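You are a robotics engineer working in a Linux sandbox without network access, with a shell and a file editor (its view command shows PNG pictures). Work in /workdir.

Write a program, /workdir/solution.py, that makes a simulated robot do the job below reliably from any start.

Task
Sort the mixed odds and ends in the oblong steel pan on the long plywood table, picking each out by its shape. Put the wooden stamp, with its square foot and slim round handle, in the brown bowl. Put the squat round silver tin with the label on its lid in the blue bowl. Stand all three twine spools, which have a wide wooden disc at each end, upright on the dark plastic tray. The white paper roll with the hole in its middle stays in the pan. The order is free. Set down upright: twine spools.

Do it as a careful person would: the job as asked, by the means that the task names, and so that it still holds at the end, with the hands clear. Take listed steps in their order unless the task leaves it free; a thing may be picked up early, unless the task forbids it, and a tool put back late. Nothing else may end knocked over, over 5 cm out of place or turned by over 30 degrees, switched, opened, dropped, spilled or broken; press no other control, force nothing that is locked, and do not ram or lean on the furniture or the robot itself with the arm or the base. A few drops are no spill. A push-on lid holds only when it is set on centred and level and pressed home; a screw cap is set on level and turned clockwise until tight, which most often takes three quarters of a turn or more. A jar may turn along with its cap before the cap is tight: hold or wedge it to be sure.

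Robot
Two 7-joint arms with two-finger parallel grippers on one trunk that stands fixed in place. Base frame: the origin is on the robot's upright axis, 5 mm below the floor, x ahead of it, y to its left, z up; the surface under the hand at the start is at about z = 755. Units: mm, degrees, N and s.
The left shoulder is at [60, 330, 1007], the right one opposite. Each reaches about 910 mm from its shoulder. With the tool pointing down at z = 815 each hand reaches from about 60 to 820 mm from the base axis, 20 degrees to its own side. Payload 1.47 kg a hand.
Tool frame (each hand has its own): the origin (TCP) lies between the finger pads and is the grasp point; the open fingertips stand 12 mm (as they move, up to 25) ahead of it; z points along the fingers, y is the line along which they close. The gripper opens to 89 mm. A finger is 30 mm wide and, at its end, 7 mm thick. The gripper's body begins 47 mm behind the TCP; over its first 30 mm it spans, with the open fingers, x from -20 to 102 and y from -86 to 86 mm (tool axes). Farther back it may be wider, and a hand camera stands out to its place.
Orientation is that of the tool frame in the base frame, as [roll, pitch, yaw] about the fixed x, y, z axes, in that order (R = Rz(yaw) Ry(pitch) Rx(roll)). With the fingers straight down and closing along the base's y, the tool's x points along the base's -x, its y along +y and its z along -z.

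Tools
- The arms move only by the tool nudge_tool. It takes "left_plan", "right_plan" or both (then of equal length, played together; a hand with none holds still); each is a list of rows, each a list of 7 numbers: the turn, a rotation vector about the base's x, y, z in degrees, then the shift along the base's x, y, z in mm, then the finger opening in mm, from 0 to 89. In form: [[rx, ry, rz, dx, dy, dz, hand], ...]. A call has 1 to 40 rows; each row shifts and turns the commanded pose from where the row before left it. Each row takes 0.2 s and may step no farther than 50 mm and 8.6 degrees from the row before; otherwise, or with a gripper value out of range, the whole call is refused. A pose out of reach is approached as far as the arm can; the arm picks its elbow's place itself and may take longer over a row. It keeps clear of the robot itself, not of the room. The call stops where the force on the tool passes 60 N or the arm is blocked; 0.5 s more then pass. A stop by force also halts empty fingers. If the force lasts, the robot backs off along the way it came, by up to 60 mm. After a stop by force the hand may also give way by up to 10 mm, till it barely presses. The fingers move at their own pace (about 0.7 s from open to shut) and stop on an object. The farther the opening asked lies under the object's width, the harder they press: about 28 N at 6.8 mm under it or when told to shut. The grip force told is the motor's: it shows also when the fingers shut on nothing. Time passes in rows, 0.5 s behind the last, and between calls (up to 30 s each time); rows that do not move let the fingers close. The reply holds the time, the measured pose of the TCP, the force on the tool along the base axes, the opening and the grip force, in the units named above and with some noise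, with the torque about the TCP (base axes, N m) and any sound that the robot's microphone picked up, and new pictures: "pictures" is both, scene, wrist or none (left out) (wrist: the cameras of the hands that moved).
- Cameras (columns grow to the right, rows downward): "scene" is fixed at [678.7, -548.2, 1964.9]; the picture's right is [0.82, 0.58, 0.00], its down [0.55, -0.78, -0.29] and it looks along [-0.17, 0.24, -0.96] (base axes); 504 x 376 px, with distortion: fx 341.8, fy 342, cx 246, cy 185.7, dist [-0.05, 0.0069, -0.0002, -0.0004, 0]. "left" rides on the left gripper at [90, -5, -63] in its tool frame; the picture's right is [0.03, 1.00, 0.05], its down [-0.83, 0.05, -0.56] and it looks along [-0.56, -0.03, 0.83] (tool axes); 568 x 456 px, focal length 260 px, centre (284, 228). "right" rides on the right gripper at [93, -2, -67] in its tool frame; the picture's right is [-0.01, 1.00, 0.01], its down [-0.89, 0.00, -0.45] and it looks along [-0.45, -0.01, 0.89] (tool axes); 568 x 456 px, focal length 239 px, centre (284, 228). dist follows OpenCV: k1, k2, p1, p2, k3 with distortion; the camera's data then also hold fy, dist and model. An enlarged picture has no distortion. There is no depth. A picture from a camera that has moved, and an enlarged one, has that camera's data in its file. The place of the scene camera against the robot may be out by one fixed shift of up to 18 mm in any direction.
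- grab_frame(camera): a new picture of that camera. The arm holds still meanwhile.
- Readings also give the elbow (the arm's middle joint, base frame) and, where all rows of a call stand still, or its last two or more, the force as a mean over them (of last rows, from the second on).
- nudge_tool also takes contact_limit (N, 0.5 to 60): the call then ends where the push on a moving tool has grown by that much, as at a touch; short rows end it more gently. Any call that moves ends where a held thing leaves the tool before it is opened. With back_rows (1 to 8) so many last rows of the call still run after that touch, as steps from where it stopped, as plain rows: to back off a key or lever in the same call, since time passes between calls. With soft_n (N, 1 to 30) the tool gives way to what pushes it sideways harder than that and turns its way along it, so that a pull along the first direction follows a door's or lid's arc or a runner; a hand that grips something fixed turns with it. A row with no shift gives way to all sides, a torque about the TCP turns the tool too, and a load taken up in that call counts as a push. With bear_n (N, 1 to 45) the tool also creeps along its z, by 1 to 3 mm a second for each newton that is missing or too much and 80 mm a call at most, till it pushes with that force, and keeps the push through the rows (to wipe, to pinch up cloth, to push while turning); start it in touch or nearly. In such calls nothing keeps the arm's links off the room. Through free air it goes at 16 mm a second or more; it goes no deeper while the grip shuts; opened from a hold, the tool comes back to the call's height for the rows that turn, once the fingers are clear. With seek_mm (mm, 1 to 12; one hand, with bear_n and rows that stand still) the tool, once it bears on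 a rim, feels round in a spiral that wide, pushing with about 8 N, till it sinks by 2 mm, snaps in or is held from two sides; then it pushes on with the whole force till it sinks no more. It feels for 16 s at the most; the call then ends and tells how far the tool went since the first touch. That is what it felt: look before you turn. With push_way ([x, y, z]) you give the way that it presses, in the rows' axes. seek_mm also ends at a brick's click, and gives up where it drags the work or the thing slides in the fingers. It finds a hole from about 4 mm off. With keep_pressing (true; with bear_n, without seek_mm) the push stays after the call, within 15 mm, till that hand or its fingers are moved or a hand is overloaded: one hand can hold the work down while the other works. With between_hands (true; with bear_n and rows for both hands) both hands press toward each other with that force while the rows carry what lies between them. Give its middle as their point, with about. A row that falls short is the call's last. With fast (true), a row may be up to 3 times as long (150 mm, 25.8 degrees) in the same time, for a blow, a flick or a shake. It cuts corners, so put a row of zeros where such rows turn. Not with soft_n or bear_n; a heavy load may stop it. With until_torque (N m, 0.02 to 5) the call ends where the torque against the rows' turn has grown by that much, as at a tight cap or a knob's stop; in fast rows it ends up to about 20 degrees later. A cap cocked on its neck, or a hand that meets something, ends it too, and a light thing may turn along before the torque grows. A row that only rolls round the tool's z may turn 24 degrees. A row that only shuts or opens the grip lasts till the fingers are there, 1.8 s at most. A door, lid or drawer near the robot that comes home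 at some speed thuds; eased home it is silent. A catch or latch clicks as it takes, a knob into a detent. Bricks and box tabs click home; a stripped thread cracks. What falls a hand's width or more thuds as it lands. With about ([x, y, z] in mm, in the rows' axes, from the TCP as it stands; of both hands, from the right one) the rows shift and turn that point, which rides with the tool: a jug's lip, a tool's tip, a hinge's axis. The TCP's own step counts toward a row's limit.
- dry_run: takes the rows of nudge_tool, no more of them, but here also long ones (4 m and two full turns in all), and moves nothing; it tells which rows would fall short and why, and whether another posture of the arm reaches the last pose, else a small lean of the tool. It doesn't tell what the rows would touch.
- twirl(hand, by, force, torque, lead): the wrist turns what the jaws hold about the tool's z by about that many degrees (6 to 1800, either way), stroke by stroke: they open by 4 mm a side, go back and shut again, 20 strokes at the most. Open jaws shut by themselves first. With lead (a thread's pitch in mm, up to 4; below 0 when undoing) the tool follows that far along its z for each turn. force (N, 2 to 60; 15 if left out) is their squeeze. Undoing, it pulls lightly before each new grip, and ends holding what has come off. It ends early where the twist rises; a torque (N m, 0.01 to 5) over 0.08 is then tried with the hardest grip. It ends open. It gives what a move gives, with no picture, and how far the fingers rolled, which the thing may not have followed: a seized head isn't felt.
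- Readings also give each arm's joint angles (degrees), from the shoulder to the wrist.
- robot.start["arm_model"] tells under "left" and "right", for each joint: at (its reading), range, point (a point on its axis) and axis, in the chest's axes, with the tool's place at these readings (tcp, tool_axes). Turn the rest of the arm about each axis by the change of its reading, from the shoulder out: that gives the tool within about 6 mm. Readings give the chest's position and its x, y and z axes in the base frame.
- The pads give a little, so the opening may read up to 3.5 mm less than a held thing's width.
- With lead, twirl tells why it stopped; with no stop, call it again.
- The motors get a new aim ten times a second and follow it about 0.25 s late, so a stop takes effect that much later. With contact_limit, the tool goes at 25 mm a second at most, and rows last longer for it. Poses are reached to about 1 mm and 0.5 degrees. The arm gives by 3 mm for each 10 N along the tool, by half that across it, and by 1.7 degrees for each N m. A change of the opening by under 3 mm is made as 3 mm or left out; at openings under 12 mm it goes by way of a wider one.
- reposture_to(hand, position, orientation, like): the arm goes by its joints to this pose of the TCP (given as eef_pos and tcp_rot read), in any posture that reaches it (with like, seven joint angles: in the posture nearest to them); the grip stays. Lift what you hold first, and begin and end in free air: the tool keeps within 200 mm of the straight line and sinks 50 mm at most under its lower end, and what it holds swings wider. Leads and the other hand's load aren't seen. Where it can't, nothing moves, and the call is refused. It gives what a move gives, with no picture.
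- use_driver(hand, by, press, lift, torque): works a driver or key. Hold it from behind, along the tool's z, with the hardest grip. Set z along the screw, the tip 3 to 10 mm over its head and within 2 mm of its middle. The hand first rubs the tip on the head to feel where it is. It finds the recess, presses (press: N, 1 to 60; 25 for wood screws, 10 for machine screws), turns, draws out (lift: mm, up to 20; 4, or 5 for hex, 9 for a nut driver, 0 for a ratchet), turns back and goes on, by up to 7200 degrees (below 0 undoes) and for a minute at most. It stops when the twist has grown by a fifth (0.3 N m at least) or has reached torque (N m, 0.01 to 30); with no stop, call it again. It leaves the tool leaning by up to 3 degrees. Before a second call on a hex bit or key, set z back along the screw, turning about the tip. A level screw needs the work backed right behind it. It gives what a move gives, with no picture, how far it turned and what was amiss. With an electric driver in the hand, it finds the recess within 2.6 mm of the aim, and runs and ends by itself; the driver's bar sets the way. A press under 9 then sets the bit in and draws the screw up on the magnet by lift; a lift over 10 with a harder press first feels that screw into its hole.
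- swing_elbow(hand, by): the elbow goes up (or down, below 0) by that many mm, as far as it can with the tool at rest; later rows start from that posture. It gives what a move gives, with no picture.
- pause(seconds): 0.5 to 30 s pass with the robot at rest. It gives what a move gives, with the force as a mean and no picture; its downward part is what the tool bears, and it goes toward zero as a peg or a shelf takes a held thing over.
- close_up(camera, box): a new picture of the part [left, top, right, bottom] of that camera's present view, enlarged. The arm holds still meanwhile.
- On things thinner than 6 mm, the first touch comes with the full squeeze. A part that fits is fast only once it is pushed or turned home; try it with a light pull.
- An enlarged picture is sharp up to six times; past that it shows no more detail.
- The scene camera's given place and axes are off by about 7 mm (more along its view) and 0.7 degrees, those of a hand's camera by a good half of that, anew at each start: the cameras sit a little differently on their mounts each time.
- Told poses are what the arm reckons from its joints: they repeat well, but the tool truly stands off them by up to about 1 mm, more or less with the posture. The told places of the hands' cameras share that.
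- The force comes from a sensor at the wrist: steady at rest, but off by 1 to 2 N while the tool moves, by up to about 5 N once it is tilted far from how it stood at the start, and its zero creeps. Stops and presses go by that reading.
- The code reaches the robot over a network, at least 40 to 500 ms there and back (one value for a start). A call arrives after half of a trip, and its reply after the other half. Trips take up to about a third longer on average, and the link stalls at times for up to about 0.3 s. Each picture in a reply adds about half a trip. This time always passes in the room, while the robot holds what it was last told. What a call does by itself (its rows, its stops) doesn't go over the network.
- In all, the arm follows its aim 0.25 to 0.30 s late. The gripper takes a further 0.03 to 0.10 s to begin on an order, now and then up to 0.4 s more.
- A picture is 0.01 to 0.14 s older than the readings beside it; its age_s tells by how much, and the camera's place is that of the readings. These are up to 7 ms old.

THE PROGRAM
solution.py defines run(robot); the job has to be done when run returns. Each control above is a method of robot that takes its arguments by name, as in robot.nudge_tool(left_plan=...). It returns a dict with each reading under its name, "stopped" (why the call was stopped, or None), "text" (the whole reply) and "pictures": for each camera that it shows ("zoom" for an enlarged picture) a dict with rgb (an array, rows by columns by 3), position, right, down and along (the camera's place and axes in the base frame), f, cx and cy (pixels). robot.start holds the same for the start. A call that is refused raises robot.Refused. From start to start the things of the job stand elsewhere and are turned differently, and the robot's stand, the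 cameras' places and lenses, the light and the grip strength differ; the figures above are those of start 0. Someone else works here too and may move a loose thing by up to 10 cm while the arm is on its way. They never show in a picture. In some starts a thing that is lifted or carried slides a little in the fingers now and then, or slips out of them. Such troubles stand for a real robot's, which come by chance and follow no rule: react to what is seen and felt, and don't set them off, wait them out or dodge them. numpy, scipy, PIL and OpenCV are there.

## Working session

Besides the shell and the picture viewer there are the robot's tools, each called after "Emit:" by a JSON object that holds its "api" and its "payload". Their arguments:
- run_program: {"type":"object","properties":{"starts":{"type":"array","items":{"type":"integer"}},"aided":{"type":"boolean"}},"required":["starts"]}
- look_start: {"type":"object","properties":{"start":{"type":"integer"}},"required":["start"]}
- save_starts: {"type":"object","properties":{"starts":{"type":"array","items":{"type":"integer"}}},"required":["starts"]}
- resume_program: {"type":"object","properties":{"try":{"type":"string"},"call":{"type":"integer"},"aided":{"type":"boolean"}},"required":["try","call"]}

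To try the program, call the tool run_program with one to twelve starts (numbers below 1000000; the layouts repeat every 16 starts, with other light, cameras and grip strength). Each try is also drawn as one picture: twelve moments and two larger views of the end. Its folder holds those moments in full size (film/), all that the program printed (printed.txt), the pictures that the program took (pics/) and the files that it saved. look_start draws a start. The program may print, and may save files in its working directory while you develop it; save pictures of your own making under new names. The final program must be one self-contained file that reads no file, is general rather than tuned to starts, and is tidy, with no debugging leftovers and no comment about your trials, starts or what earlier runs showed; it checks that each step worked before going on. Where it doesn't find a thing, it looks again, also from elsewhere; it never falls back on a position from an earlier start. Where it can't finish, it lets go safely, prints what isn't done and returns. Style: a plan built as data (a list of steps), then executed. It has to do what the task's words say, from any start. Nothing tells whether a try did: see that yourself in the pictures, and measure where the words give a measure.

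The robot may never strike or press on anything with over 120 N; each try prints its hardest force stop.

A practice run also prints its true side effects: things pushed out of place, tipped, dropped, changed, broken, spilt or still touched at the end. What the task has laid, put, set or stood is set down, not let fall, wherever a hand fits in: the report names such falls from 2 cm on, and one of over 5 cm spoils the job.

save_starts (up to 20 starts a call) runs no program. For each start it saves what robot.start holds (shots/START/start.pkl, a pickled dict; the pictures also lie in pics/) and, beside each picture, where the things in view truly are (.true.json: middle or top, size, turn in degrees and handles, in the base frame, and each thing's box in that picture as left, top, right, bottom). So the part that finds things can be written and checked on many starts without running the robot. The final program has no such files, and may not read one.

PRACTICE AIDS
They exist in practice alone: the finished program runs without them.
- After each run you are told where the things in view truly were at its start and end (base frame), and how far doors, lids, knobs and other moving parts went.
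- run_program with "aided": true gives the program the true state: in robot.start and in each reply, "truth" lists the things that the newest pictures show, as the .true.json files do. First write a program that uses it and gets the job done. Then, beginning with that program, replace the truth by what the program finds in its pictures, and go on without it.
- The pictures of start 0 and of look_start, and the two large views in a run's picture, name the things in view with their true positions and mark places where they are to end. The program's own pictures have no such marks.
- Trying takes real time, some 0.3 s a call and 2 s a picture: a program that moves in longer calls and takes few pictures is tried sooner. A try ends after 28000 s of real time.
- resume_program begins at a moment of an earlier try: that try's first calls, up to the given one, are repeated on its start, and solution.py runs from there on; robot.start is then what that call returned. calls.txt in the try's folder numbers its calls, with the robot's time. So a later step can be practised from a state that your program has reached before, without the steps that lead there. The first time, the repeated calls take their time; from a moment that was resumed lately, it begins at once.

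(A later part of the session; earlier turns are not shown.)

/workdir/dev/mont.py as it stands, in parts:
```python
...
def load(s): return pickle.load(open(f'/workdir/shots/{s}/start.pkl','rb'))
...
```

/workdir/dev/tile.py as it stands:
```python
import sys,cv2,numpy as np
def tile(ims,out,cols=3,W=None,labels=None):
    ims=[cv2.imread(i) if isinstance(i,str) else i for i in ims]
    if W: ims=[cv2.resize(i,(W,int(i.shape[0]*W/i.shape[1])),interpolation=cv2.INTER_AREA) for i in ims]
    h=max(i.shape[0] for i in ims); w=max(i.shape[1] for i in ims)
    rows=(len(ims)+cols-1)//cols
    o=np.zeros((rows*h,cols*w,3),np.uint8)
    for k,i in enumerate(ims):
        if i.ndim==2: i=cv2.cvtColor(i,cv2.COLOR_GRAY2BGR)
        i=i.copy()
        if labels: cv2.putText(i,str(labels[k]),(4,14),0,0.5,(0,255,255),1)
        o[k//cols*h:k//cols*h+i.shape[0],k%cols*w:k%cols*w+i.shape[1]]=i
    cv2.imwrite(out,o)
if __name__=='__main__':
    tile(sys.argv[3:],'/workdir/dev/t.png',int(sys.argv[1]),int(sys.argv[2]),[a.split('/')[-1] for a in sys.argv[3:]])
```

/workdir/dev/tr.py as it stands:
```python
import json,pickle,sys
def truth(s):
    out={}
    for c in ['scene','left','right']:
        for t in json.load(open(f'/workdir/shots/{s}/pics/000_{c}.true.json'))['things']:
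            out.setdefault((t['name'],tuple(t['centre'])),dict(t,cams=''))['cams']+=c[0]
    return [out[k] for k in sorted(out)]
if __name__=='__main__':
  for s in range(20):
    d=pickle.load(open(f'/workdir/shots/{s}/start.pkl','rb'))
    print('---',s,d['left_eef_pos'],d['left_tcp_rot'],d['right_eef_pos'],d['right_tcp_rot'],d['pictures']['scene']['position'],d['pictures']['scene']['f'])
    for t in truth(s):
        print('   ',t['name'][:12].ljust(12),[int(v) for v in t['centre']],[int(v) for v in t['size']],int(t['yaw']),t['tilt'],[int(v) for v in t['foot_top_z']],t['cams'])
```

```bash
cd /workdir; cut -c1-170 runs/004_start3/printed.txt | sed -n 13,46p; python3 -c "
import pickle,sys; sys.path.insert(0,'dev')
from tile import tile
S=pickle.load(open('runs/004_start3/geo.pkl','rb'))
print([s[0] for s in S])
k=[s for s in S if s[0].startswith('grip') or s[0] in('twine spool','twine spool2','film tin','film tin2')]
tile([s[1]['rgb'][...,::-1].copy() for s in k],'dev/t.png',3,0,[s[0] for s in k])
k=[s for s in S if s[0].startswith('bowl') or s[0].endswith(('hover','down','held'))]
tile([s[1]['rgb'][...,::-1].copy() for s in k],'dev/t2.png',4,420,[s[0] for s in k])
"
```

```text
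right [550. -52. 878.] 62 -> 43.3 [549.7, -52.5, 877.6] 63.2 0.1 [-0.1, -0.2, -0.1] [26.1, 22.8, 4.0, 102.1, -2.1, 55.2, 48.9] None {}
right [550. -52. 778.] 62 -> 46.4 [553.2, -51.1, 785.6] 71.6 6.3 [1.5, -1.6, 9.5] [26.2, 31.6, 3.6, 105.5, -2.6, 42.3, 49.1] None {}
right [550. -52. 778.] 0 -> 48.3 [549.9, -51.2, 776.5] 73.2 4.1 [1.8, -0.2, 8.4] [26.5, 32.6, 3.5, 105.4, -2.7, 42.4, 49.5] None {}
right [550. -52. 878.] 0 -> 50.2 [546.6, -53.7, 872.2] 0.0 22.9 [0.1, 0.0, 0.0] [26.1, 22.8, 3.9, 102.9, -1.8, 54.6, 48.8] None {}
right [ 450. -150. 1000.] 0 -> 53.9 [449.7, -149.2, 1000.0] 0.0 23.3 [0.1, 0.0, 0.0] [26.2, -8.6, -1.1, 120.8, -0.4, 68.0, 115.3] None {}
left [ 450  130 1040] 89 -> 56.7 [449.6, 130.1, 1040.3] 88.8 0.0 [-0.5, 0.2, -0.2] [51.8, -20.7, -39.1, 131.9, 36.5, 58.1, 85.5] None {}
right [ 450. -150. 1000.] 0 -> 61.4 [449.3, -149.6, 999.7] 0.0 23.0 [0.2, 0.0, 0.1] [30.6, -8.7, -5.5, 120.9, -0.8, 68.0, 25.4] None {}
left [ 350  400 1100] 89 -> 65.2 [350.9, 400.4, 1100.5] 88.8 0.0 [-0.1, -0.1, 0.1] [37.9, -43.8, -32.0, 124.4, -21.7, 94.6, 56.9] None {}
right [550. -52. 878.] 0 -> 67.4 [549.9, -52.3, 878.1] 0.0 22.8 [0.0, 0.1, 0.0] [35.0, 22.9, -6.3, 102.1, 3.1, 55.2, 45.4] None {}
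right [550. -52. 793.] 0 -> 69.2 [558.8, -46.8, 821.3] 0.0 22.1 [-3.5, -1.8, 39.4] [34.8, 28.7, -5.8, 103.9, 3.4, 46.1, 45.3] None {}
right [550. -52. 768.] 0 -> 70.6 [560.2, -46.7, 821.5] 0.0 22.2 [-0.4, -0.5, 4.0] [34.8, 28.7, -5.8, 103.7, 3.3, 46.1, 45.4] stopped in row 3 (right hand): the force on t
right [560.2 -46.7 821.5] 62 -> 72.1 [559.5, -46.6, 820.2] 62.0 0.0 [0.0, 0.2, -0.1] [34.3, 29.7, -5.4, 101.9, 3.9, 48.6, 44.8] None {}
right [550. -52. 878.] 62 -> 73.7 [550.0, -51.9, 878.8] 62.4 0.1 [0.0, 0.1, -0.1] [34.9, 22.8, -5.9, 102.0, 2.6, 55.2, 46.3] None {}
right [601. 148. 883.] 68 -> 76.5 [598.4, 137.1, 882.9] 68.0 0.0 [-0.1, -0.1, -0.2] [41.5, 68.4, -2.8, 24.0, 2.9, 87.7, 58.2] None {'right hand out of reach, approached a
right [601. 148. 783.] 68 -> 80.3 [603.4, 151.7, 799.3] 74.4 9.0 [1.8, 2.1, 15.5] [42.6, 72.7, -3.5, 30.1, 3.0, 76.4, 58.7] None {}
right [601. 148. 783.] 0 -> 82.2 [603.0, 152.4, 803.8] 64.4 21.1 [1.1, 4.4, 36.3] [42.6, 72.1, -3.5, 30.4, 3.1, 76.5, 58.9] None {}
right [601. 148. 883.] 0 -> 84.7 [596.2, 141.0, 828.0] 26.0 20.9 [0.0, 0.3, -0.1] [41.7, 74.6, -3.2, 21.2, 3.6, 85.9, 58.5] None {'right hand out of reach, approached as 
right [ 450. -150. 1000.] 0 -> 88.8 [449.4, -149.9, 999.4] 26.0 20.9 [-0.1, 0.1, -0.2] [39.2, -9.3, -13.5, 121.3, -2.3, 67.5, 116.9] None {}
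left [ 450  130 1040] 89 -> 91.8 [450.2, 130.1, 1039.8] 88.8 0.1 [-0.7, 0.2, 0.0] [51.2, -20.2, -38.9, 131.7, 37.3, 58.6, 84.6] None {}
right [ 450. -150. 1000.] 0 -> 96.4 [450.4, -150.7, 999.6] 26.0 20.7 [-0.2, 0.2, -0.2] [43.2, -9.1, -17.4, 121.0, -2.8, 67.9, 26.9] None {}
left [ 350  400 1100] 89 -> 100.2 [350.3, 399.8, 1099.9] 88.8 0.1 [-0.1, -0.2, -0.1] [37.4, -43.7, -31.7, 124.6, -21.4, 94.4, 56.6] None {}
right [601. 148. 883.] 0 -> 103.2 [596.0, 139.8, 884.7] 26.0 20.8 [0.1, 0.2, -0.3] [43.6, 68.2, -10.8, 24.3, 10.1, 87.9, 56.8] None {'right hand out of reach, approached 
right [601. 148. 798.] 0 -> 105.1 [603.6, 151.2, 829.6] 26.0 21.1 [-2.1, -2.6, 33.8] [43.5, 70.2, -7.6, 30.0, 7.3, 78.6, 57.3] None {}
right [601. 148. 773.] 0 -> 106.6 [604.4, 151.5, 830.0] 26.0 20.6 [-0.9, -1.2, 4.1] [43.5, 70.1, -7.5, 30.1, 7.2, 78.5, 57.4] stopped in row 3 (right hand): the force on 
right [604.4 151.5 830. ] 68 -> 108.0 [603.2, 150.4, 828.2] 68.0 0.0 [0.0, 0.1, 0.0] [42.7, 74.2, -6.4, 22.5, 6.4, 82.5, 57.9] None {}
right [601. 148. 883.] 68 -> 109.1 [600.8, 147.7, 844.9] 68.0 0.0 [0.0, 0.0, -0.7] [42.6, 73.0, -6.1, 22.0, 6.0, 84.7, 58.0] None {'right hand out of reach, approached as
right [510.  58. 903.] 45 -> 111.3 [509.7, 58.2, 904.2] 44.9 0.1 [0.0, 0.1, 0.1] [43.2, 26.9, -2.9, 91.3, 1.3, 61.7, 58.2] None {}
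right [510.  58. 803.] 45 -> 114.4 [512.4, 62.9, 819.7] 46.4 4.3 [-3.5, -0.3, 23.6] [43.5, 34.2, -2.8, 94.6, 0.9, 51.3, 58.9] None {}
right [510.  58. 803.] 0 -> 116.5 [507.4, 53.2, 786.7] 0.0 21.0 [0.0, 0.2, 0.1] [41.7, 35.6, -1.6, 98.3, 2.7, 46.4, 56.3] None {}
right [510.  58. 903.] 0 -> 118.3 [510.1, 58.3, 903.1] 0.0 21.4 [0.1, 0.2, 0.0] [42.5, 27.0, -2.1, 91.4, 1.2, 61.5, 58.3] None {}
right [ 450. -150. 1000.] 0 -> 121.9 [449.8, -149.9, 1000.2] 0.0 21.1 [0.2, 0.3, 0.0] [37.4, -8.8, -12.0, 120.8, -1.7, 68.1, 116.0] None {}
left [ 450  130 1040] 89 -> 124.7 [450.3, 130.1, 1039.9] 88.8 0.1 [-0.7, 0.4, 0.1] [50.9, -19.9, -38.6, 131.4, 37.1, 59.0, 84.8] None {}
right [ 450. -150. 1000.] 0 -> 129.3 [450.3, -149.3, 1000.0] 0.0 20.9 [0.0, 0.1, -0.1] [41.4, -9.2, -15.7, 121.0, -2.5, 67.7, 26.9] None {}
left [ 350  400 1100] 89 -> 133.1 [350.2, 400.1, 1100.4] 88.8 0.0 [0.0, 0.0, -0.1] [37.5, -43.8, -31.8, 124.5, -21.3, 94.5, 56.5] None {}
['grip89', 'own89', 'grip62', 'own62', 'grip40', 'own40', 'grip0', 'own0', 'gripside', 'twine spoolhover', 'twine spooldown', 'twine spoolheld', 'twine spool', 'twine spool2', 'film tinhover', 'film tindown', 'film tinheld', 'film tin', 'film tin2', 'loyalty stamphover', 'loyalty stampdown', 'loyalty stampheld', 'loyalty stamp', 'loyalty stamp2', 'bowl0', 'bowl1', 'bowl2', 'bowl3']
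```

View /workdir/dev/t.png

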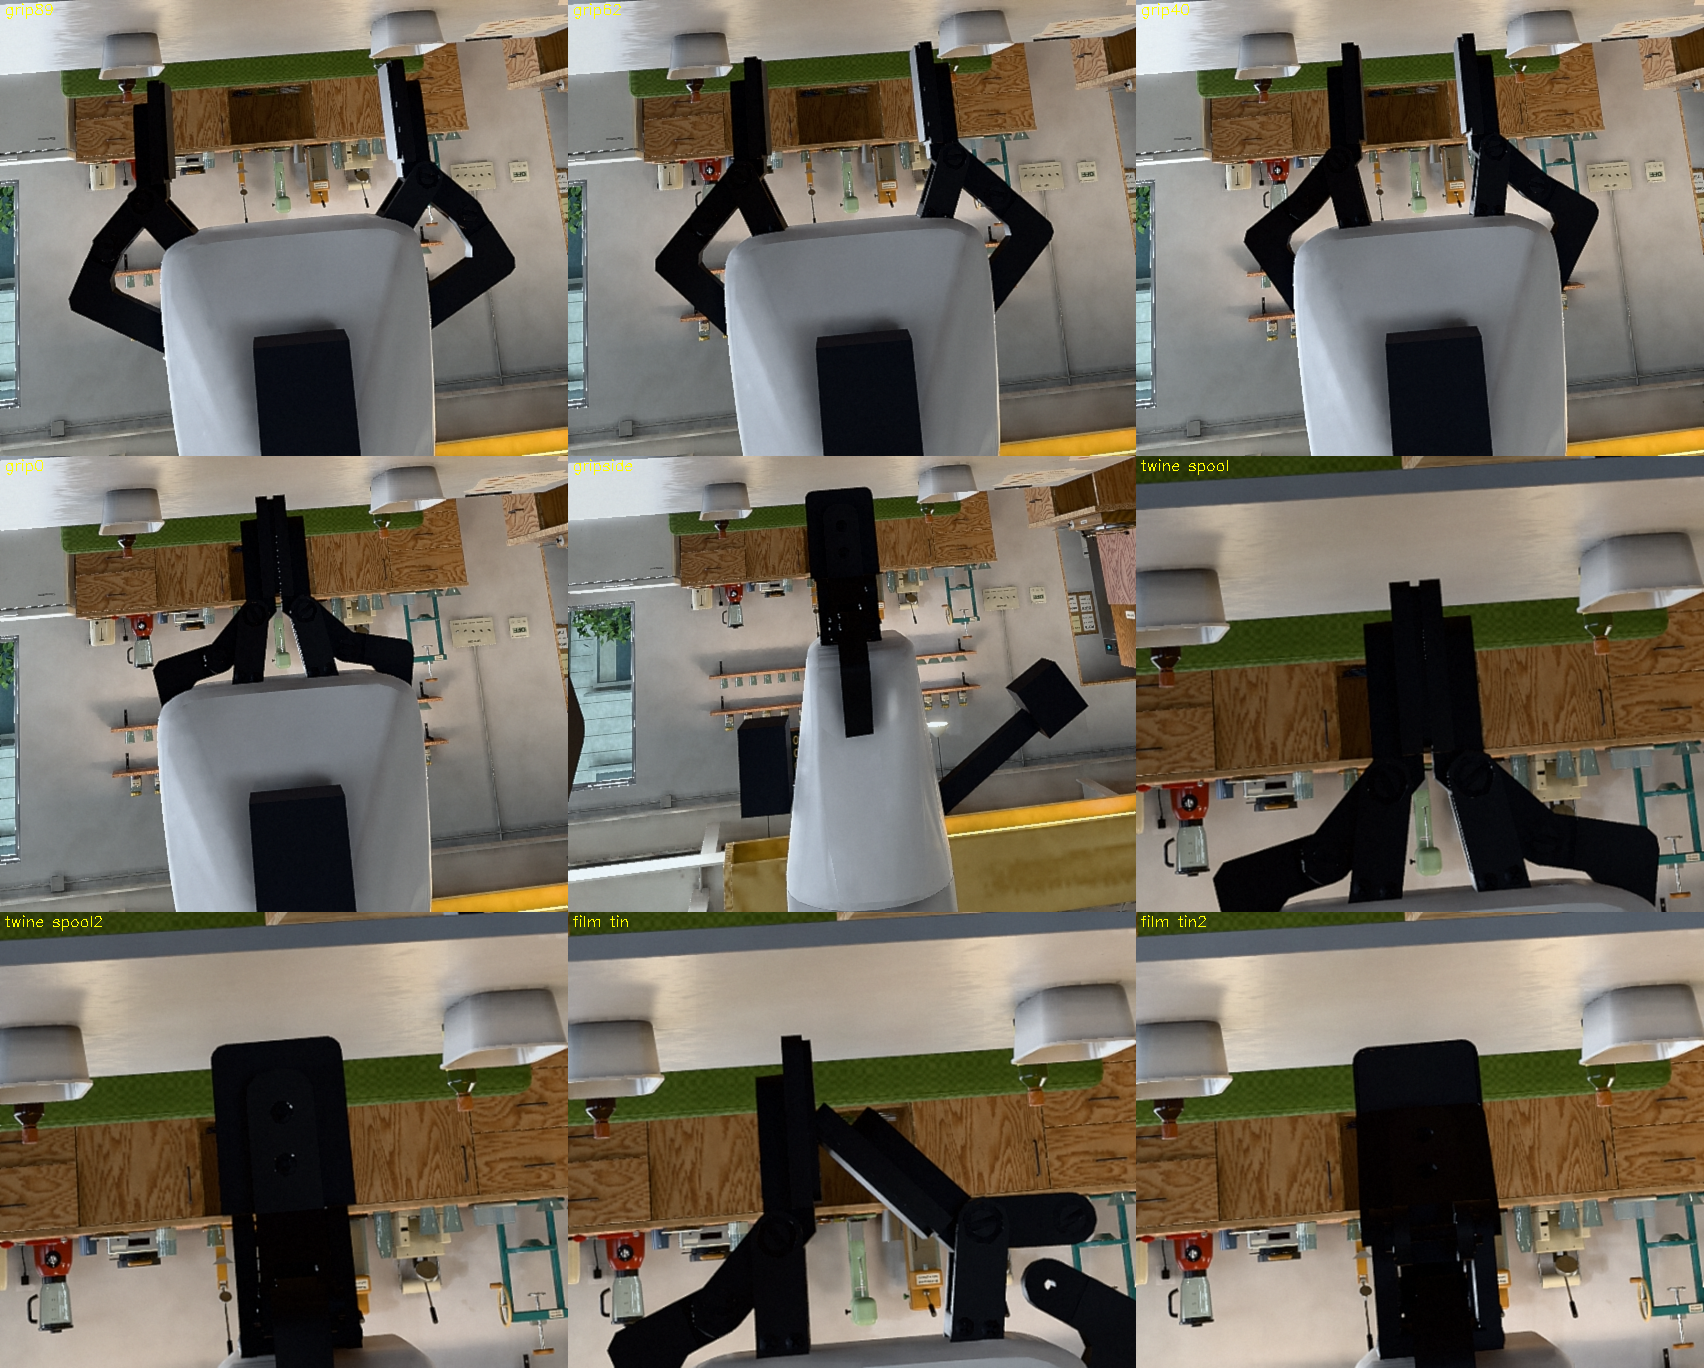

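View /workdir/dev/t2.png

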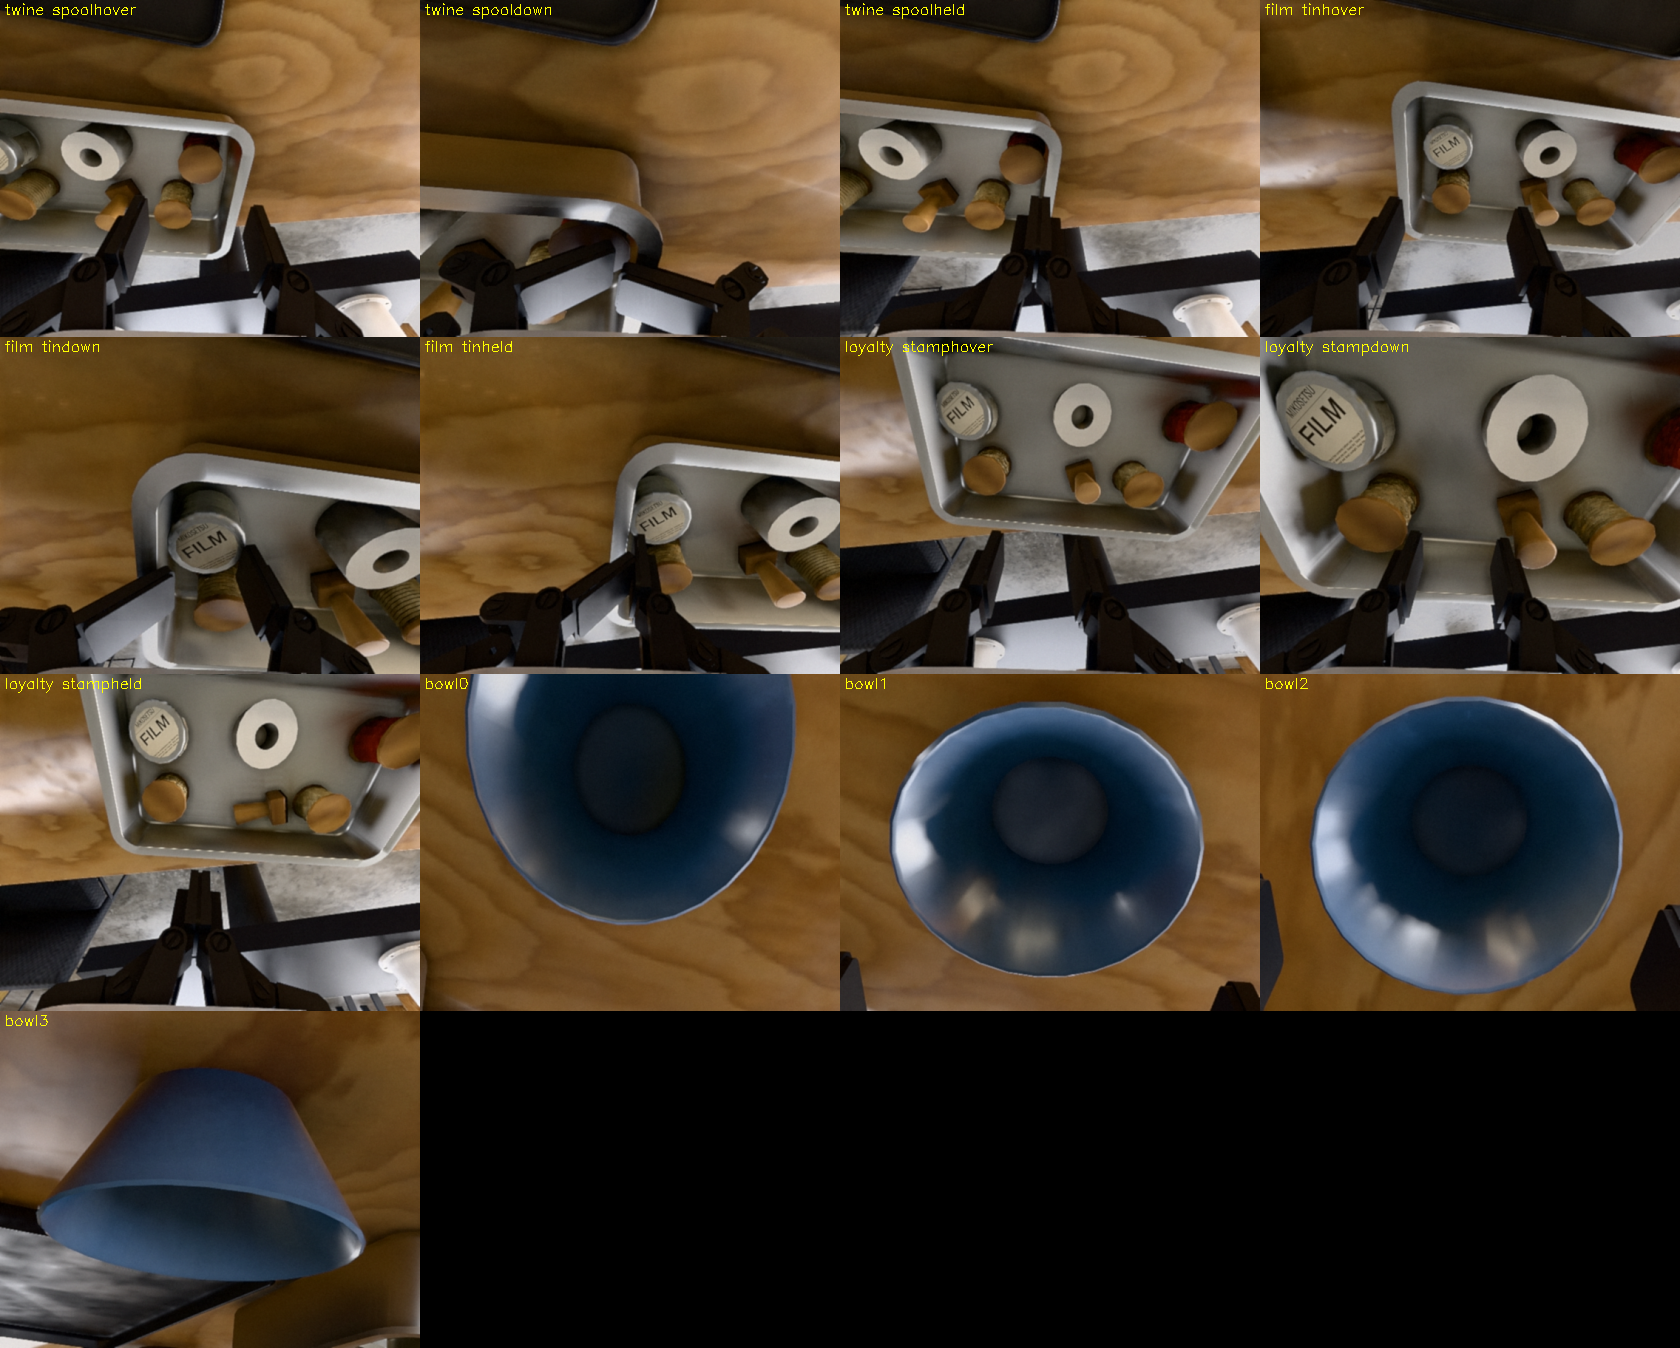

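```bash
cd /workdir; cat > dev/geo.py <<'E'
import pickle,sys,json,cv2,numpy as np
sys.path.insert(0,'/workdir/dev')
from tile import tile
def proj(p,X):
    d=X-np.array(p['position']); w=d@np.array(p['along'])
    return p['cx']+p['f']*(d@np.array(p['right']))/w, p['cy']+p['f']*(d@np.array(p['down']))/w
def plane(p,o,a,b,ra,rb,s=4,grid=10,gamma=1):
    A,B=np.meshgrid(np.arange(ra[0],ra[1],1/s),np.arange(rb[0],rb[1],1/s))
    X=np.array(o)+A[...,None]*np.array(a)+B[...,None]*np.array(b)
    u,v=proj(p,X); im=cv2.remap(p['rgb'][...,::-1].copy(),(u-.5).astype('f4'),(v-.5).astype('f4'),cv2.INTER_CUBIC)
    im=(255*(im/255.)**gamma).astype('u1')
    for x in range(int(np.ceil(ra[0]/grid))*grid,int(ra[1]),grid):
        cv2.putText(im,str(x),(int((x-ra[0])*s)-8,10),0,0.33,(0,255,255),1)
        for y in range(int(np.ceil(rb[0]/grid))*grid,int(rb[1]),grid):
            cv2.circle(im,(int((x-ra[0])*s),int((y-rb[0])*s)),1,(0,255,0),-1)
            cv2.putText(im,str(y),(0,int((y-rb[0])*s)+3),0,0.33,(0,255,255),1)
    return im
def pic(f):
    p=json.load(open(f+'.json')); p={k:(np.array(v) if isinstance(v,list) else v) for k,v in p.items()}; p['rgb']=cv2.imread(f+'.png')[...,::-1].copy(); return p
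E
python3 -c "
import sys; sys.path.insert(0,'dev')
from geo import *
from tr import truth
S={s[0]:s for s in pickle.load(open('runs/004_start3/geo.pkl','rb'))}
ims=[]
for n in ['grip89','grip62','grip40','grip0']:
    _,p,r=S[n]; ims.append(plane(p,np.array(r['right_eef_pos'])+[0,5,0],[1,0,0],[0,0,-1],(-95,95),(-85,35),4,gamma=0.5))
p=pic('runs/002_start0/pics/001_zoom'); a=np.radians(-47); ex=[np.cos(a),np.sin(a),0]; ey=[-np.sin(a),np.cos(a),0]
p=pic('runs/002_start0/pics/005_zoom')
ims.append(plane(p,[549,-267,823],ey,ex,(-175,75),(-100,100),3))
ims.append(plane(p,[549,-267,759],ey,ex,(-175,75),(-100,100),3))
tile(ims,'dev/t.png',2)
for s in range(16):
    T=truth(s); pan=[t for t in T if 'pan' in t['name']][0]; a=np.radians(pan['yaw']); ex=np.array([np.cos(a),np.sin(a),0]); ey=np.array([-np.sin(a),np.cos(a),0])
    print(s,np.array(pan['size'][:2])/2,[(t['name'].split()[1][:3],round((np.array(t['centre'])-pan['centre'])@ex),round((np.array(t['centre'])-pan['centre'])@ey)) for t in T if t['size'][0]<60])
"
```

```text
0 [ 89. 157.] [('tin', 27, 101), ('rol', 35, 0), ('sta', -51, 15), ('spo', -28, -86), ('spo', 29, -79), ('spo', -35, 103)]
1 [ 87.5 154. ] [('tin', 32, 101), ('rol', 36, 0), ('sta', -28, -14), ('spo', -35, -79), ('spo', -43, 98), ('spo', 31, -83)]
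2 [ 86.5 152.5] [('tin', 28, 119), ('rol', 35, 1), ('sta', -58, 6), ('spo', -28, -88), ('spo', 46, -88), ('spo', -32, 79)]
3 [ 80. 141.] [('tin', 26, 102), ('rol', 34, 1), ('sta', -33, -12), ('spo', -30, -78), ('spo', -32, 95), ('spo', 39, -104)]
4 [ 87.5 154.5] [('tin', 24, 67), ('rol', 35, 0), ('sta', -22, -17), ('spo', -31, 87), ('spo', -32, -102), ('spo', 34, -98)]
5 [ 83. 147.] [('tin', 37, 102), ('rol', 35, 0), ('sta', -43, -6), ('spo', -36, 104), ('spo', -39, -97), ('spo', 33, -86)]
6 [ 88.5 156.5] [('tin', 37, 99), ('rol', 35, 0), ('sta', -51, -23), ('spo', -37, -101), ('spo', 38, -95), ('spo', -32, 77)]
7 [ 80.5 141.5] [('tin', 35, 102), ('rol', 34, 0), ('sta', -36, 21), ('spo', -25, 87), ('spo', -34, -101), ('spo', 41, -83)]
8 [ 79.5 140.5] [('tin', 42, 68), ('rol', 35, -1), ('sta', -37, 22), ('spo', -41, 100), ('spo', -37, -98), ('spo', 42, -92)]
9 [ 82.5 145.5] [('tin', 26, 104), ('rol', 35, 1), ('sta', -45, -18), ('spo', -38, 101), ('spo', -35, -75), ('spo', 34, -77)]
10 [ 91.5 161. ] [('tin', 24, 113), ('rol', 35, -1), ('sta', -21, -25), ('spo', -37, 97), ('spo', -36, -96), ('spo', 49, -90)]
11 [ 85.5 151. ] [('tin', 39, 109), ('rol', 35, 0), ('sta', -22, 5), ('spo', -45, 98), ('spo', -42, -82), ('spo', 43, -84)]
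12 [ 86. 152.] [('tin', 29, 79), ('rol', 35, 0), ('sta', -35, -14), ('spo', -28, 94), ('spo', -20, -89), ('spo', 40, -96)]
13 [ 88.5 156. ] [('tin', 41, 98), ('rol', 36, 0), ('sta', -35, 16), ('spo', -35, -96), ('spo', -33, 102), ('spo', 39, -104)]
14 [ 86.5 153. ] [('tin', 39, 100), ('rol', 35, 1), ('sta', -23, -15), ('spo', -31, -85), ('spo', -29, 98), ('spo', 46, -100)]
15 [ 87. 154.] [('tin', 31, 97), ('rol', 35, 0), ('sta', -59, -7), ('spo', -41, 87), ('spo', -20, -94), ('spo', 41, -89)]
```

View /workdir/dev/t.png

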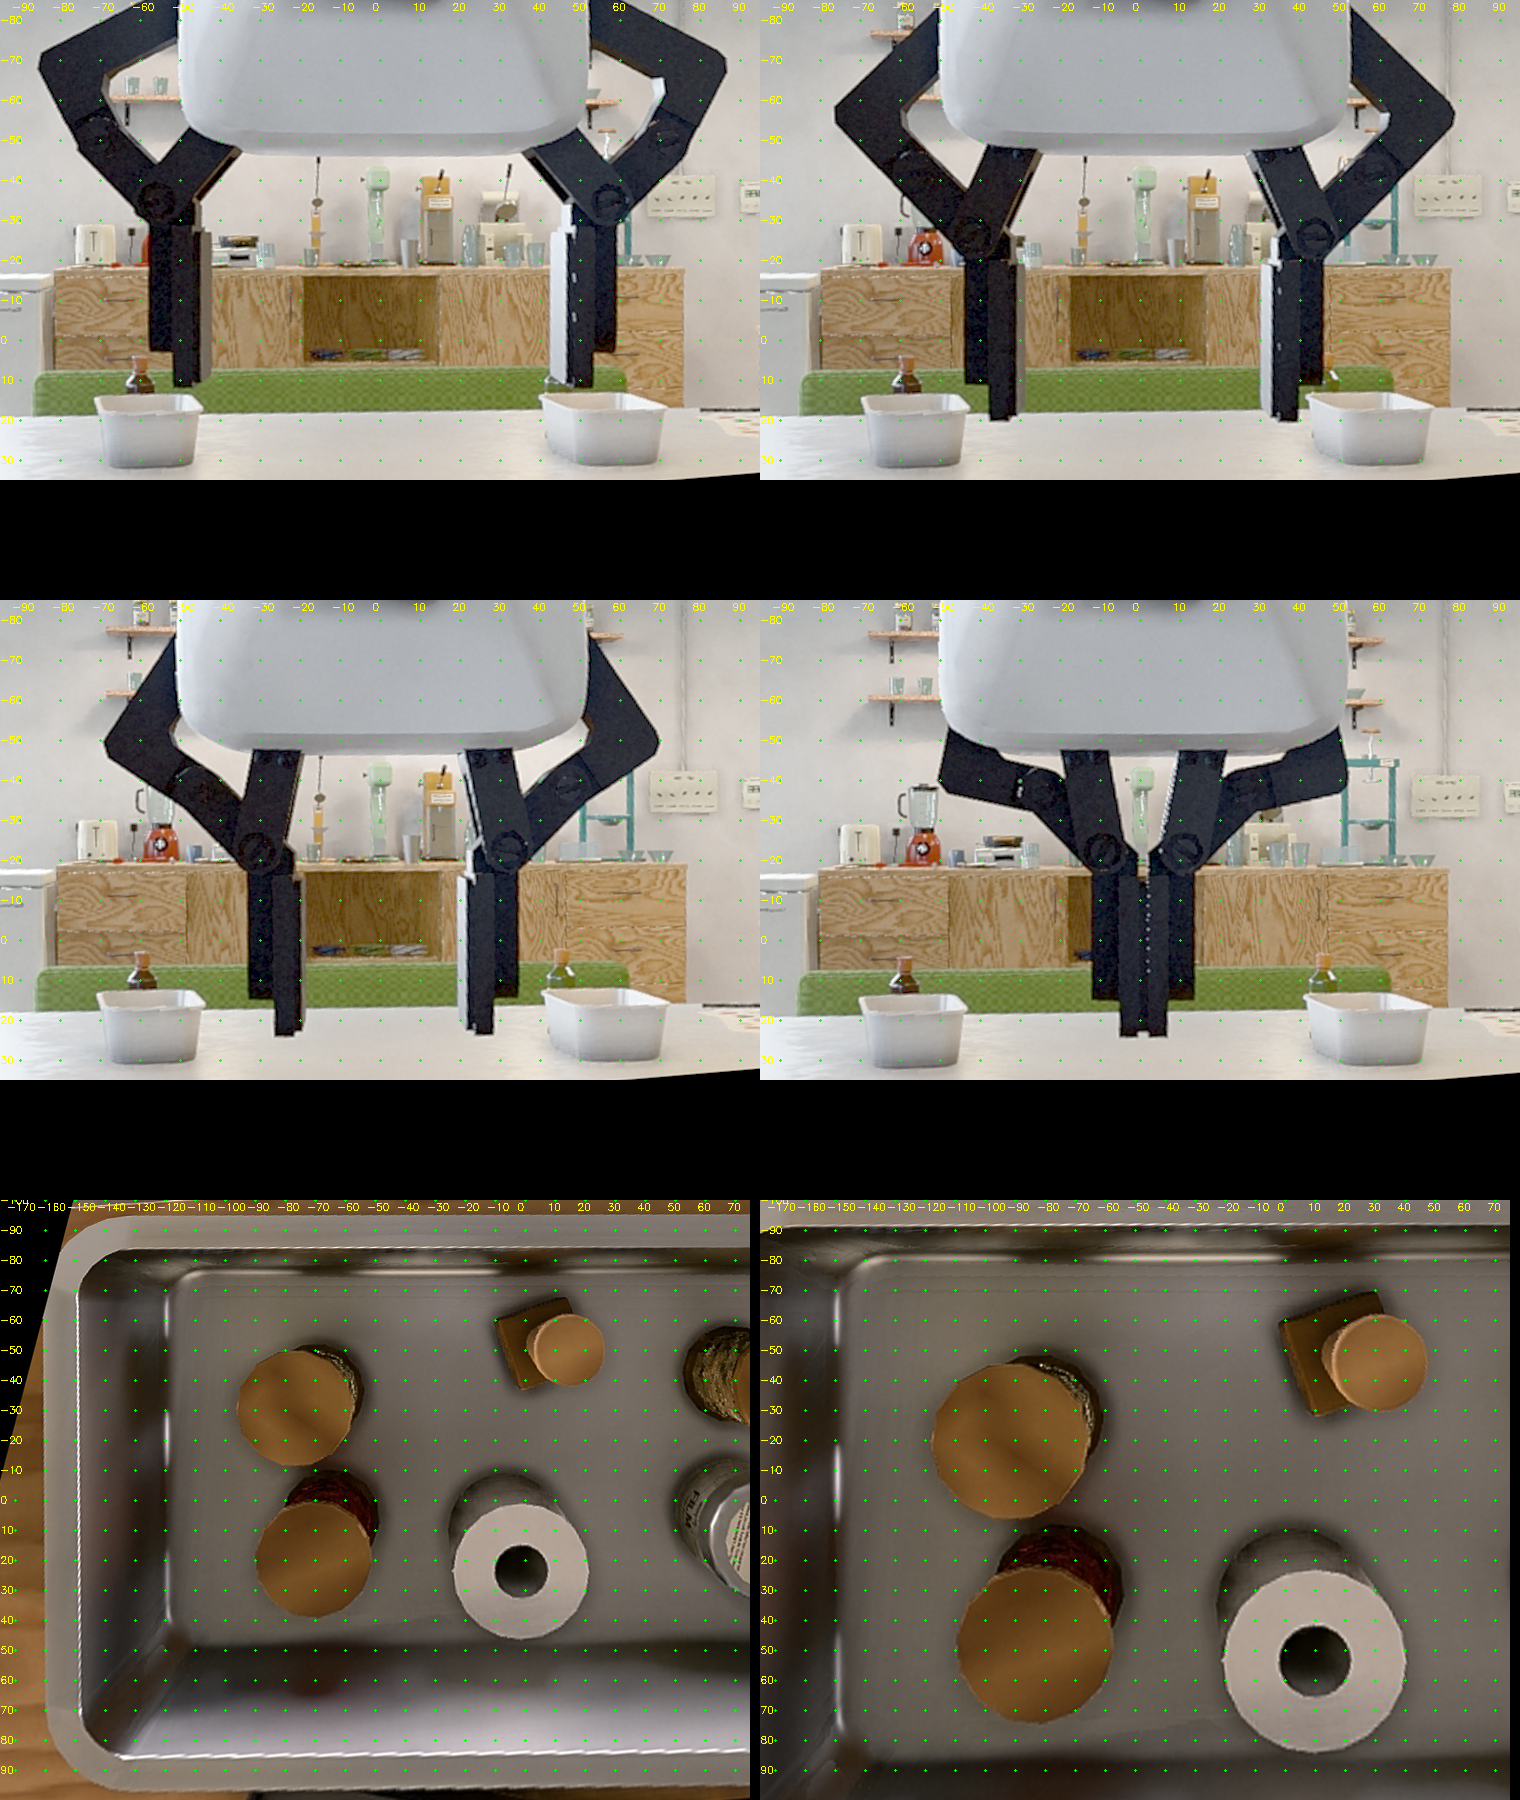

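```bash
cd /workdir; cat > dev/base.py <<'E'
import numpy as np, pickle
from scipy.spatial.transform import Rotation as Rot
def ori(az,lean=0):
    return Rot.from_euler('z',az,degrees=True)*Rot.from_euler('y',-lean,degrees=True)*Rot.from_euler('x',180,degrees=True)
def tip(w): return -27+np.sqrt(52**2-(w/2-10)**2)
def run(robot):
    st=robot.start
    last=[st]; shots=[]; TT=[st['truth']]
    def fresh(): TT[0]=robot.grab_frame(camera='scene')['truth']
    get=lambda n:[t for t in TT[0] if t['name']==n]
    def move(h,p,R,g,step=40,say=False,**kw):
        r=last[0]
        p0=np.array(r[h+'_eef_pos']); R0=Rot.from_euler('xyz',r[h+'_tcp_rot'],degrees=True)
        if p is None: p=p0
        rv=(R*R0.inv()).as_rotvec(degrees=True); d=np.array(p)-p0
        n=int(max(np.linalg.norm(d)/step,np.linalg.norm(rv)/8))+1
        r=robot.nudge_tool(**{h+'_plan':[list(rv/n)+list(d/n)+[g]]*n},**kw)
        last[0]=r; ex={k:v for k,v in r.items() if k not in st and 'allow' not in k and 'mean' not in k}
        if say or ex or r['stopped']: print(say,h,np.round(p,1),g,'->',r['time_s'],r[h+'_eef_pos'],r[h+'_grip_width'],r[h+'_grip_force'],r[h+'_force'],r['stopped'],ex)
        return r
    def shot(name,cam,at=None,half=100):
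        r=robot.grab_frame(camera=cam); z=r['pictures'][cam]; TT[0]=r['truth']
        if at is not None:
            H,W=z['rgb'].shape[:2]
            d=np.array(at)-z['position']; w=d@z['along']; u=z['cx']+z['f']*(d@z['right'])/w; v=z['cy']+z['f']*(d@z['down'])/w; s=half*z['f']/w
            r=robot.close_up(camera=cam,box=[max(0,u-s*1.25),max(0,v-s),min(W,u+s*1.25),min(H,v+s)]); z=r['pictures']['zoom']
        shots.append((name,z,{k:v for k,v in last[0].items() if k!='pictures'}))
        pickle.dump(shots,open('geo.pkl','wb'))
E
cp dev/base.py solution.py; cat >> solution.py <<'E'
    for az in (-90,0): move('right',None,ori(az),89)
    for az in (-90,0): move('left',None,ori(az),89)
    side=lambda: move('left',[450,130,1040],ori(90,-45),89)
    away=lambda: move('left',[350,400,1100],ori(45,0),89)
    P=np.array([450,-150,1020.]); away()
    pan=get('steel pan')[0]; floor=759; bowl=np.array(get('rice bowl')[0]['centre']); T0=TT[0]
    for name,k,az,w,tipz,dest in (('twine spool',[511,-342],-47,44,22,[650,-520,762]),('film tin',[641,-218],-47,50,20,[*bowl[:2],763]),('loyalty stamp',[525,-220],-47,25,36,[690,-440,762])):
        t=min([t for t in T0 if t['name']==name],key=lambda t:np.hypot(*(np.array(t['centre'][:2])-k))); c=np.array([*t['centre'][:2],floor+tipz+tip(w)]); g=w+12
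        move('right',c+[0,0,80],ori(az),g)
        move('right',c,ori(az),g,15,'down',contact_limit=4); shot(name+'down','right')
        move('right',None,ori(az),0,say='shut'); 
        move('right',c+[0,0,100],ori(az),0,say='lift'); shot(name+'held','right')
        move('right',P,ori(-90),0); side(); shot(name,'left',P-[0,0,20],50)
        move('right',P,ori(0),0); shot(name+'2','left',P-[0,0,20],50)
        away()
        d=np.array(dest)+[0,0,tipz+tip(w)]
        move('right',d+[0,0,100],ori(-30),0); shot(name+'hover','right')
        move('right',d+[0,0,15],ori(-30),0,say='above')
        move('right',d+[0,0,-10],ori(-30),0,1.5,'set',contact_limit=3)
        move('right',None,ori(-30),w+6,say='open')
        move('right',d+[0,0,100],ori(-30),w+6); shot(name+'after','right'); print(get(name))
    a=np.radians(-47); ex=np.array([np.cos(a),np.sin(a),0]); ey=np.array([-np.sin(a),np.cos(a),0])
    for s in (5,12,20,28,34,38,42,46,50):
        fresh(); pc=np.array(get('steel pan')[0]['centre']); w=44
        prof=6.5 if s<9 else 13+max(0,s-40)
        p=pc+ey*(153-w/2-prof); p[2]=823-s+tip(w)
        if s==5: move('right',p-ey*15+[0,0,80],ori(-47),w)
        move('right',p-ey*15+[0,0,20],ori(-47),w);move('right',p-ey*15,ori(-47),w,10)
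        r=move('right',p+ey*4,ori(-47),w,2); q=np.array(r['right_eef_pos'])
        move('right',p-ey*15,ori(-47),w,10); shot('push%d'%s,'right'); pc2=np.array(get('steel pan')[0]['centre'])
        print('s',s,'moved',round((pc2-pc)@ey,1),'thickness',round(153-(q-pc2)@ey-r['right_grip_width']/2,1),r['right_force'],r['right_grip_width'],get('steel pan')[0]['yaw'])
E
```

```text
(no output)
```

Emit:
{"api": "run_program", "payload": {"starts": [0], "aided": true}}

```text
start 0: the program ran to its end; ended at 166 s after 123 calls; force stops 0; side effects: the hand isn't clear of twine spool; picture: runs/005_start0/film.png
truly, at the start (base frame, mm): loyalty stamp middle [525.0, -220.0, 788.0], turned 152.0 degrees; curry bowl middle [836.0, 83.0, 783.0], turned -166.0 degrees; film tin middle [641.0, -218.0, 777.0], turned -62.0 degrees; rice bowl middle [271.0, -674.0, 783.0], turned -106.0 degrees; twine spool middle [600.0, -171.0, 781.0], turned 78.0 degrees; black serving tray middle [801.0, -459.0, 763.0], turned -59.0 degrees; twine spool middle [511.0, -342.0, 781.0], turned -28.0 degrees; twine spool middle [467.0, -305.0, 781.0], turned 7.0 degrees; label roll middle [573.0, -293.0, 779.0], turned -47.0 degrees; steel pan middle [549.0, -267.0, 789.0], turned -47.0 degrees
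truly, at the end (base frame, mm): loyalty stamp middle [687.0, -445.0, 788.0], turned 165.0 degrees; curry bowl middle [836.0, 83.0, 783.0], turned -166.0 degrees; film tin middle [272.0, -675.0, 777.0], turned -45.0 degrees; rice bowl middle [271.0, -674.0, 783.0], turned -106.0 degrees; twine spool middle [624.0, -148.0, 781.0], turned 77.0 degrees; black serving tray middle [801.0, -459.0, 763.0], turned -59.0 degrees; twine spool middle [649.0, -519.0, 781.0], turned -12.0 degrees; twine spool middle [492.0, -282.0, 781.0], turned 7.0 degrees; steel pan middle [575.0, -244.0, 789.0], turned -47.0 degrees; label roll middle [598.0, -270.0, 779.0], turned -47.0 degrees
name': 'twine spool', 'centre': [467.0, -305.0, 781.0], 'size': [44.0, 42.0, 44.0], 'yaw': 7.0, 'tilt': 0, 'foot_top_z': [759.0, 803.0]}]
down right [ 641.  -218.   801.8] 62 -> 52.4 [641.1, -216.8, 801.6] 61.5 0.1 [-0.1, 0.0, 0.1] None {}
shut right [ 641.1 -216.8  801.6] 0 -> 53.9 [641.1, -217.0, 801.6] 48.3 28.3 [0.0, 0.0, 0.4] None {}
lift right [ 641.  -218.   901.8] 0 -> 55.1 [640.5, -217.8, 901.6] 48.3 28.3 [-0.1, 0.0, -0.6] None {}
above right [ 271.  -674.   820.8] 0 -> 72.5 [270.4, -674.6, 821.2] 48.3 27.8 [0.0, -0.2, 0.2] None {}
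set right [ 271.  -674.   795.8] 0 -> 74.5 [271.0, -674.4, 813.6] 48.3 27.6 [-0.2, -0.2, 0.5] stopped in row 7 (right hand): the force on the tool changed by as much as was asked; the commanded pose now lies on the row's line, as far along as the tool got {'stopped in row 7 (right hand)': "the force on the tool changed by as much as was asked; the commanded pose now lies on the row's line, as far along as the tool got"}
open right [ 271.  -674.4  813.6] 56 -> 76.6 [270.1, -674.8, 813.8] 56.5 0.1 [-0.1, 0.0, 0.2] None {}
[{'name': 'film tin', 'centre': [272.0, -675.0, 777.0], 'size': [50.0, 50.0, 35.0], 'yaw': -45.0, 'tilt': 0, 'foot_top_z': [760.0, 795.0]}]
down right [ 525.  -220.   819.9] 37 -> 86.6 [525.3, -218.8, 819.2] 37.2 0.0 [-0.1, -0.1, 0.2] None {}
shut right [ 525.3 -218.8  819.2] 0 -> 87.5 [525.3, -218.8, 819.2] 24.8 28.0 [0.0, -0.2, 0.4] None {}
lift right [ 525.  -220.   919.9] 0 -> 88.7 [524.6, -219.8, 919.2] 24.8 27.7 [0.0, 0.0, -0.3] None {}
above right [ 690.  -440.   837.9] 0 -> 102.7 [690.2, -440.6, 839.2] 24.4 28.2 [0.0, 0.3, 0.7] None {}
set right [ 690.  -440.   812.9] 0 -> 107.0 [689.4, -440.3, 810.0] 24.4 28.4 [0.0, 0.1, 0.3] None {}
open right [ 689.4 -440.3  810. ] 31 -> 108.3 [689.4, -440.3, 810.2] 30.9 0.0 [0.1, 0.2, 0.6] None {}
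[{'name': 'loyalty stamp', 'centre': [687.0, -445.0, 788.0], 'size': [32.0, 32.0, 58.0], 'yaw': 165.0, 'tilt': 0, 'foot_top_z': [759.0, 817.0]}]
s 5 moved 4.2 thickness 7.2 [-0.7, -0.7, 0.3] 43.7 -47.0
s 12 moved 5.0 thickness 13.9 [-1.7, -0.7, 0.8] 43.7 -47.0
s 20 moved 4.9 thickness 13.3 [-1.7, -0.9, 1.1] 43.7 -47.0
s 28 moved 5.0 thickness 14.1 [-0.6, -1.5, 0.6] 43.7 -47.0
s 34 moved 5.7 thickness 14.6 [-0.6, -0.3, 0.8] 43.7 -47.0
s 38 moved 3.6 thickness 14.1 [-1.6, -1.1, 0.7] 43.7 -47.0
s 42 moved 2.1 thickness 14.1 [-1.2, -1.9, 2.7] 43.7 -47.0
s 46 moved 2.1 thickness 18.2 [-1.8, -1.6, 3.0] 43.7 -47.0
s 50 moved 2.1 thickness 21.2 [-2.2, -1.3, 2.8] 43.7 -47.0
```

```bash
cd /workdir; head -7 runs/005_start0/printed.txt | cut -c1-420; python3 -c "
import sys; sys.path.insert(0,'dev')
from geo import *
S={s[0]:s for s in pickle.load(open('runs/005_start0/geo.pkl','rb'))}
ims=[]
for n in ['twine spool','film tin','loyalty stamp']:
    _,p,r=S[n]; ims.append(plane(p,np.array(r['right_eef_pos']),[1,0,0],[0,0,-1],(-45,45),(-15,65),6,gamma=0.7))
for n in ['twine spoolhover','film tinhover','loyalty stamphover','twine spoolafter','film tinafter','loyalty stampafter']: ims.append(cv2.resize(S[n][1]['rgb'][...,::-1].copy(),(540,434)))
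tile(ims,'dev/t.png',3)
"
```

```text
down right [ 511.  -342.   804.6] 56 -> 21.1 [511.3, -343.5, 805.0] 56.1 0.0 [0.0, 0.0, 0.2] None {}
shut right [ 511.3 -343.5  805. ] 0 -> 22.6 [511.3, -343.3, 805.1] 44.1 27.9 [-0.1, 0.1, 0.2] None {}
lift right [ 511.  -342.   904.6] 0 -> 23.8 [510.2, -341.6, 903.7] 44.1 10.4 [0.1, -0.1, -0.7] None {}
above right [ 650.  -520.   822.6] 0 -> 38.4 [649.8, -520.5, 822.6] 44.1 27.6 [-0.2, -0.2, 0.0] None {}
set right [ 650.  -520.   797.6] 0 -> 42.1 [649.5, -520.4, 804.6] 44.1 27.5 [0.1, -0.1, 0.5] stopped in row 15 (right hand): the force on the tool changed by as much as was asked; the commanded pose now lies on the row's line, as far along as the tool got {'stopped in row 15 (right hand)': "the force on the tool changed by as much as was asked; the commanded pose now lies on the row's line, as far along as the tool g
open right [ 649.5 -520.4  804.6] 50 -> 43.4 [649.7, -520.4, 804.6] 49.6 0.0 [-0.1, 0.0, 0.2] None {}
[{'name': 'twine spool', 'centre': [600.0, -171.0, 781.0], 'size': [44.0, 42.0, 44.0], 'yaw': 78.0, 'tilt': 0, 'foot_top_z': [759.0, 803.0]}, {'name': 'twine spool', 'centre': [649.0, -519.0, 781.0], 'size': [44.0, 42.0, 44.0], 'yaw': -12.0, 'tilt': 0, 'foot_top_z': [759.0, 803.0]}, {'name': 'twine spool', 'centre': [467.0, -305.0, 781.0], 'size': [44.0, 42.0, 44.0], 'yaw': 7.0, 'tilt': 0, 'foot_top_z': [759.0, 803.0
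```

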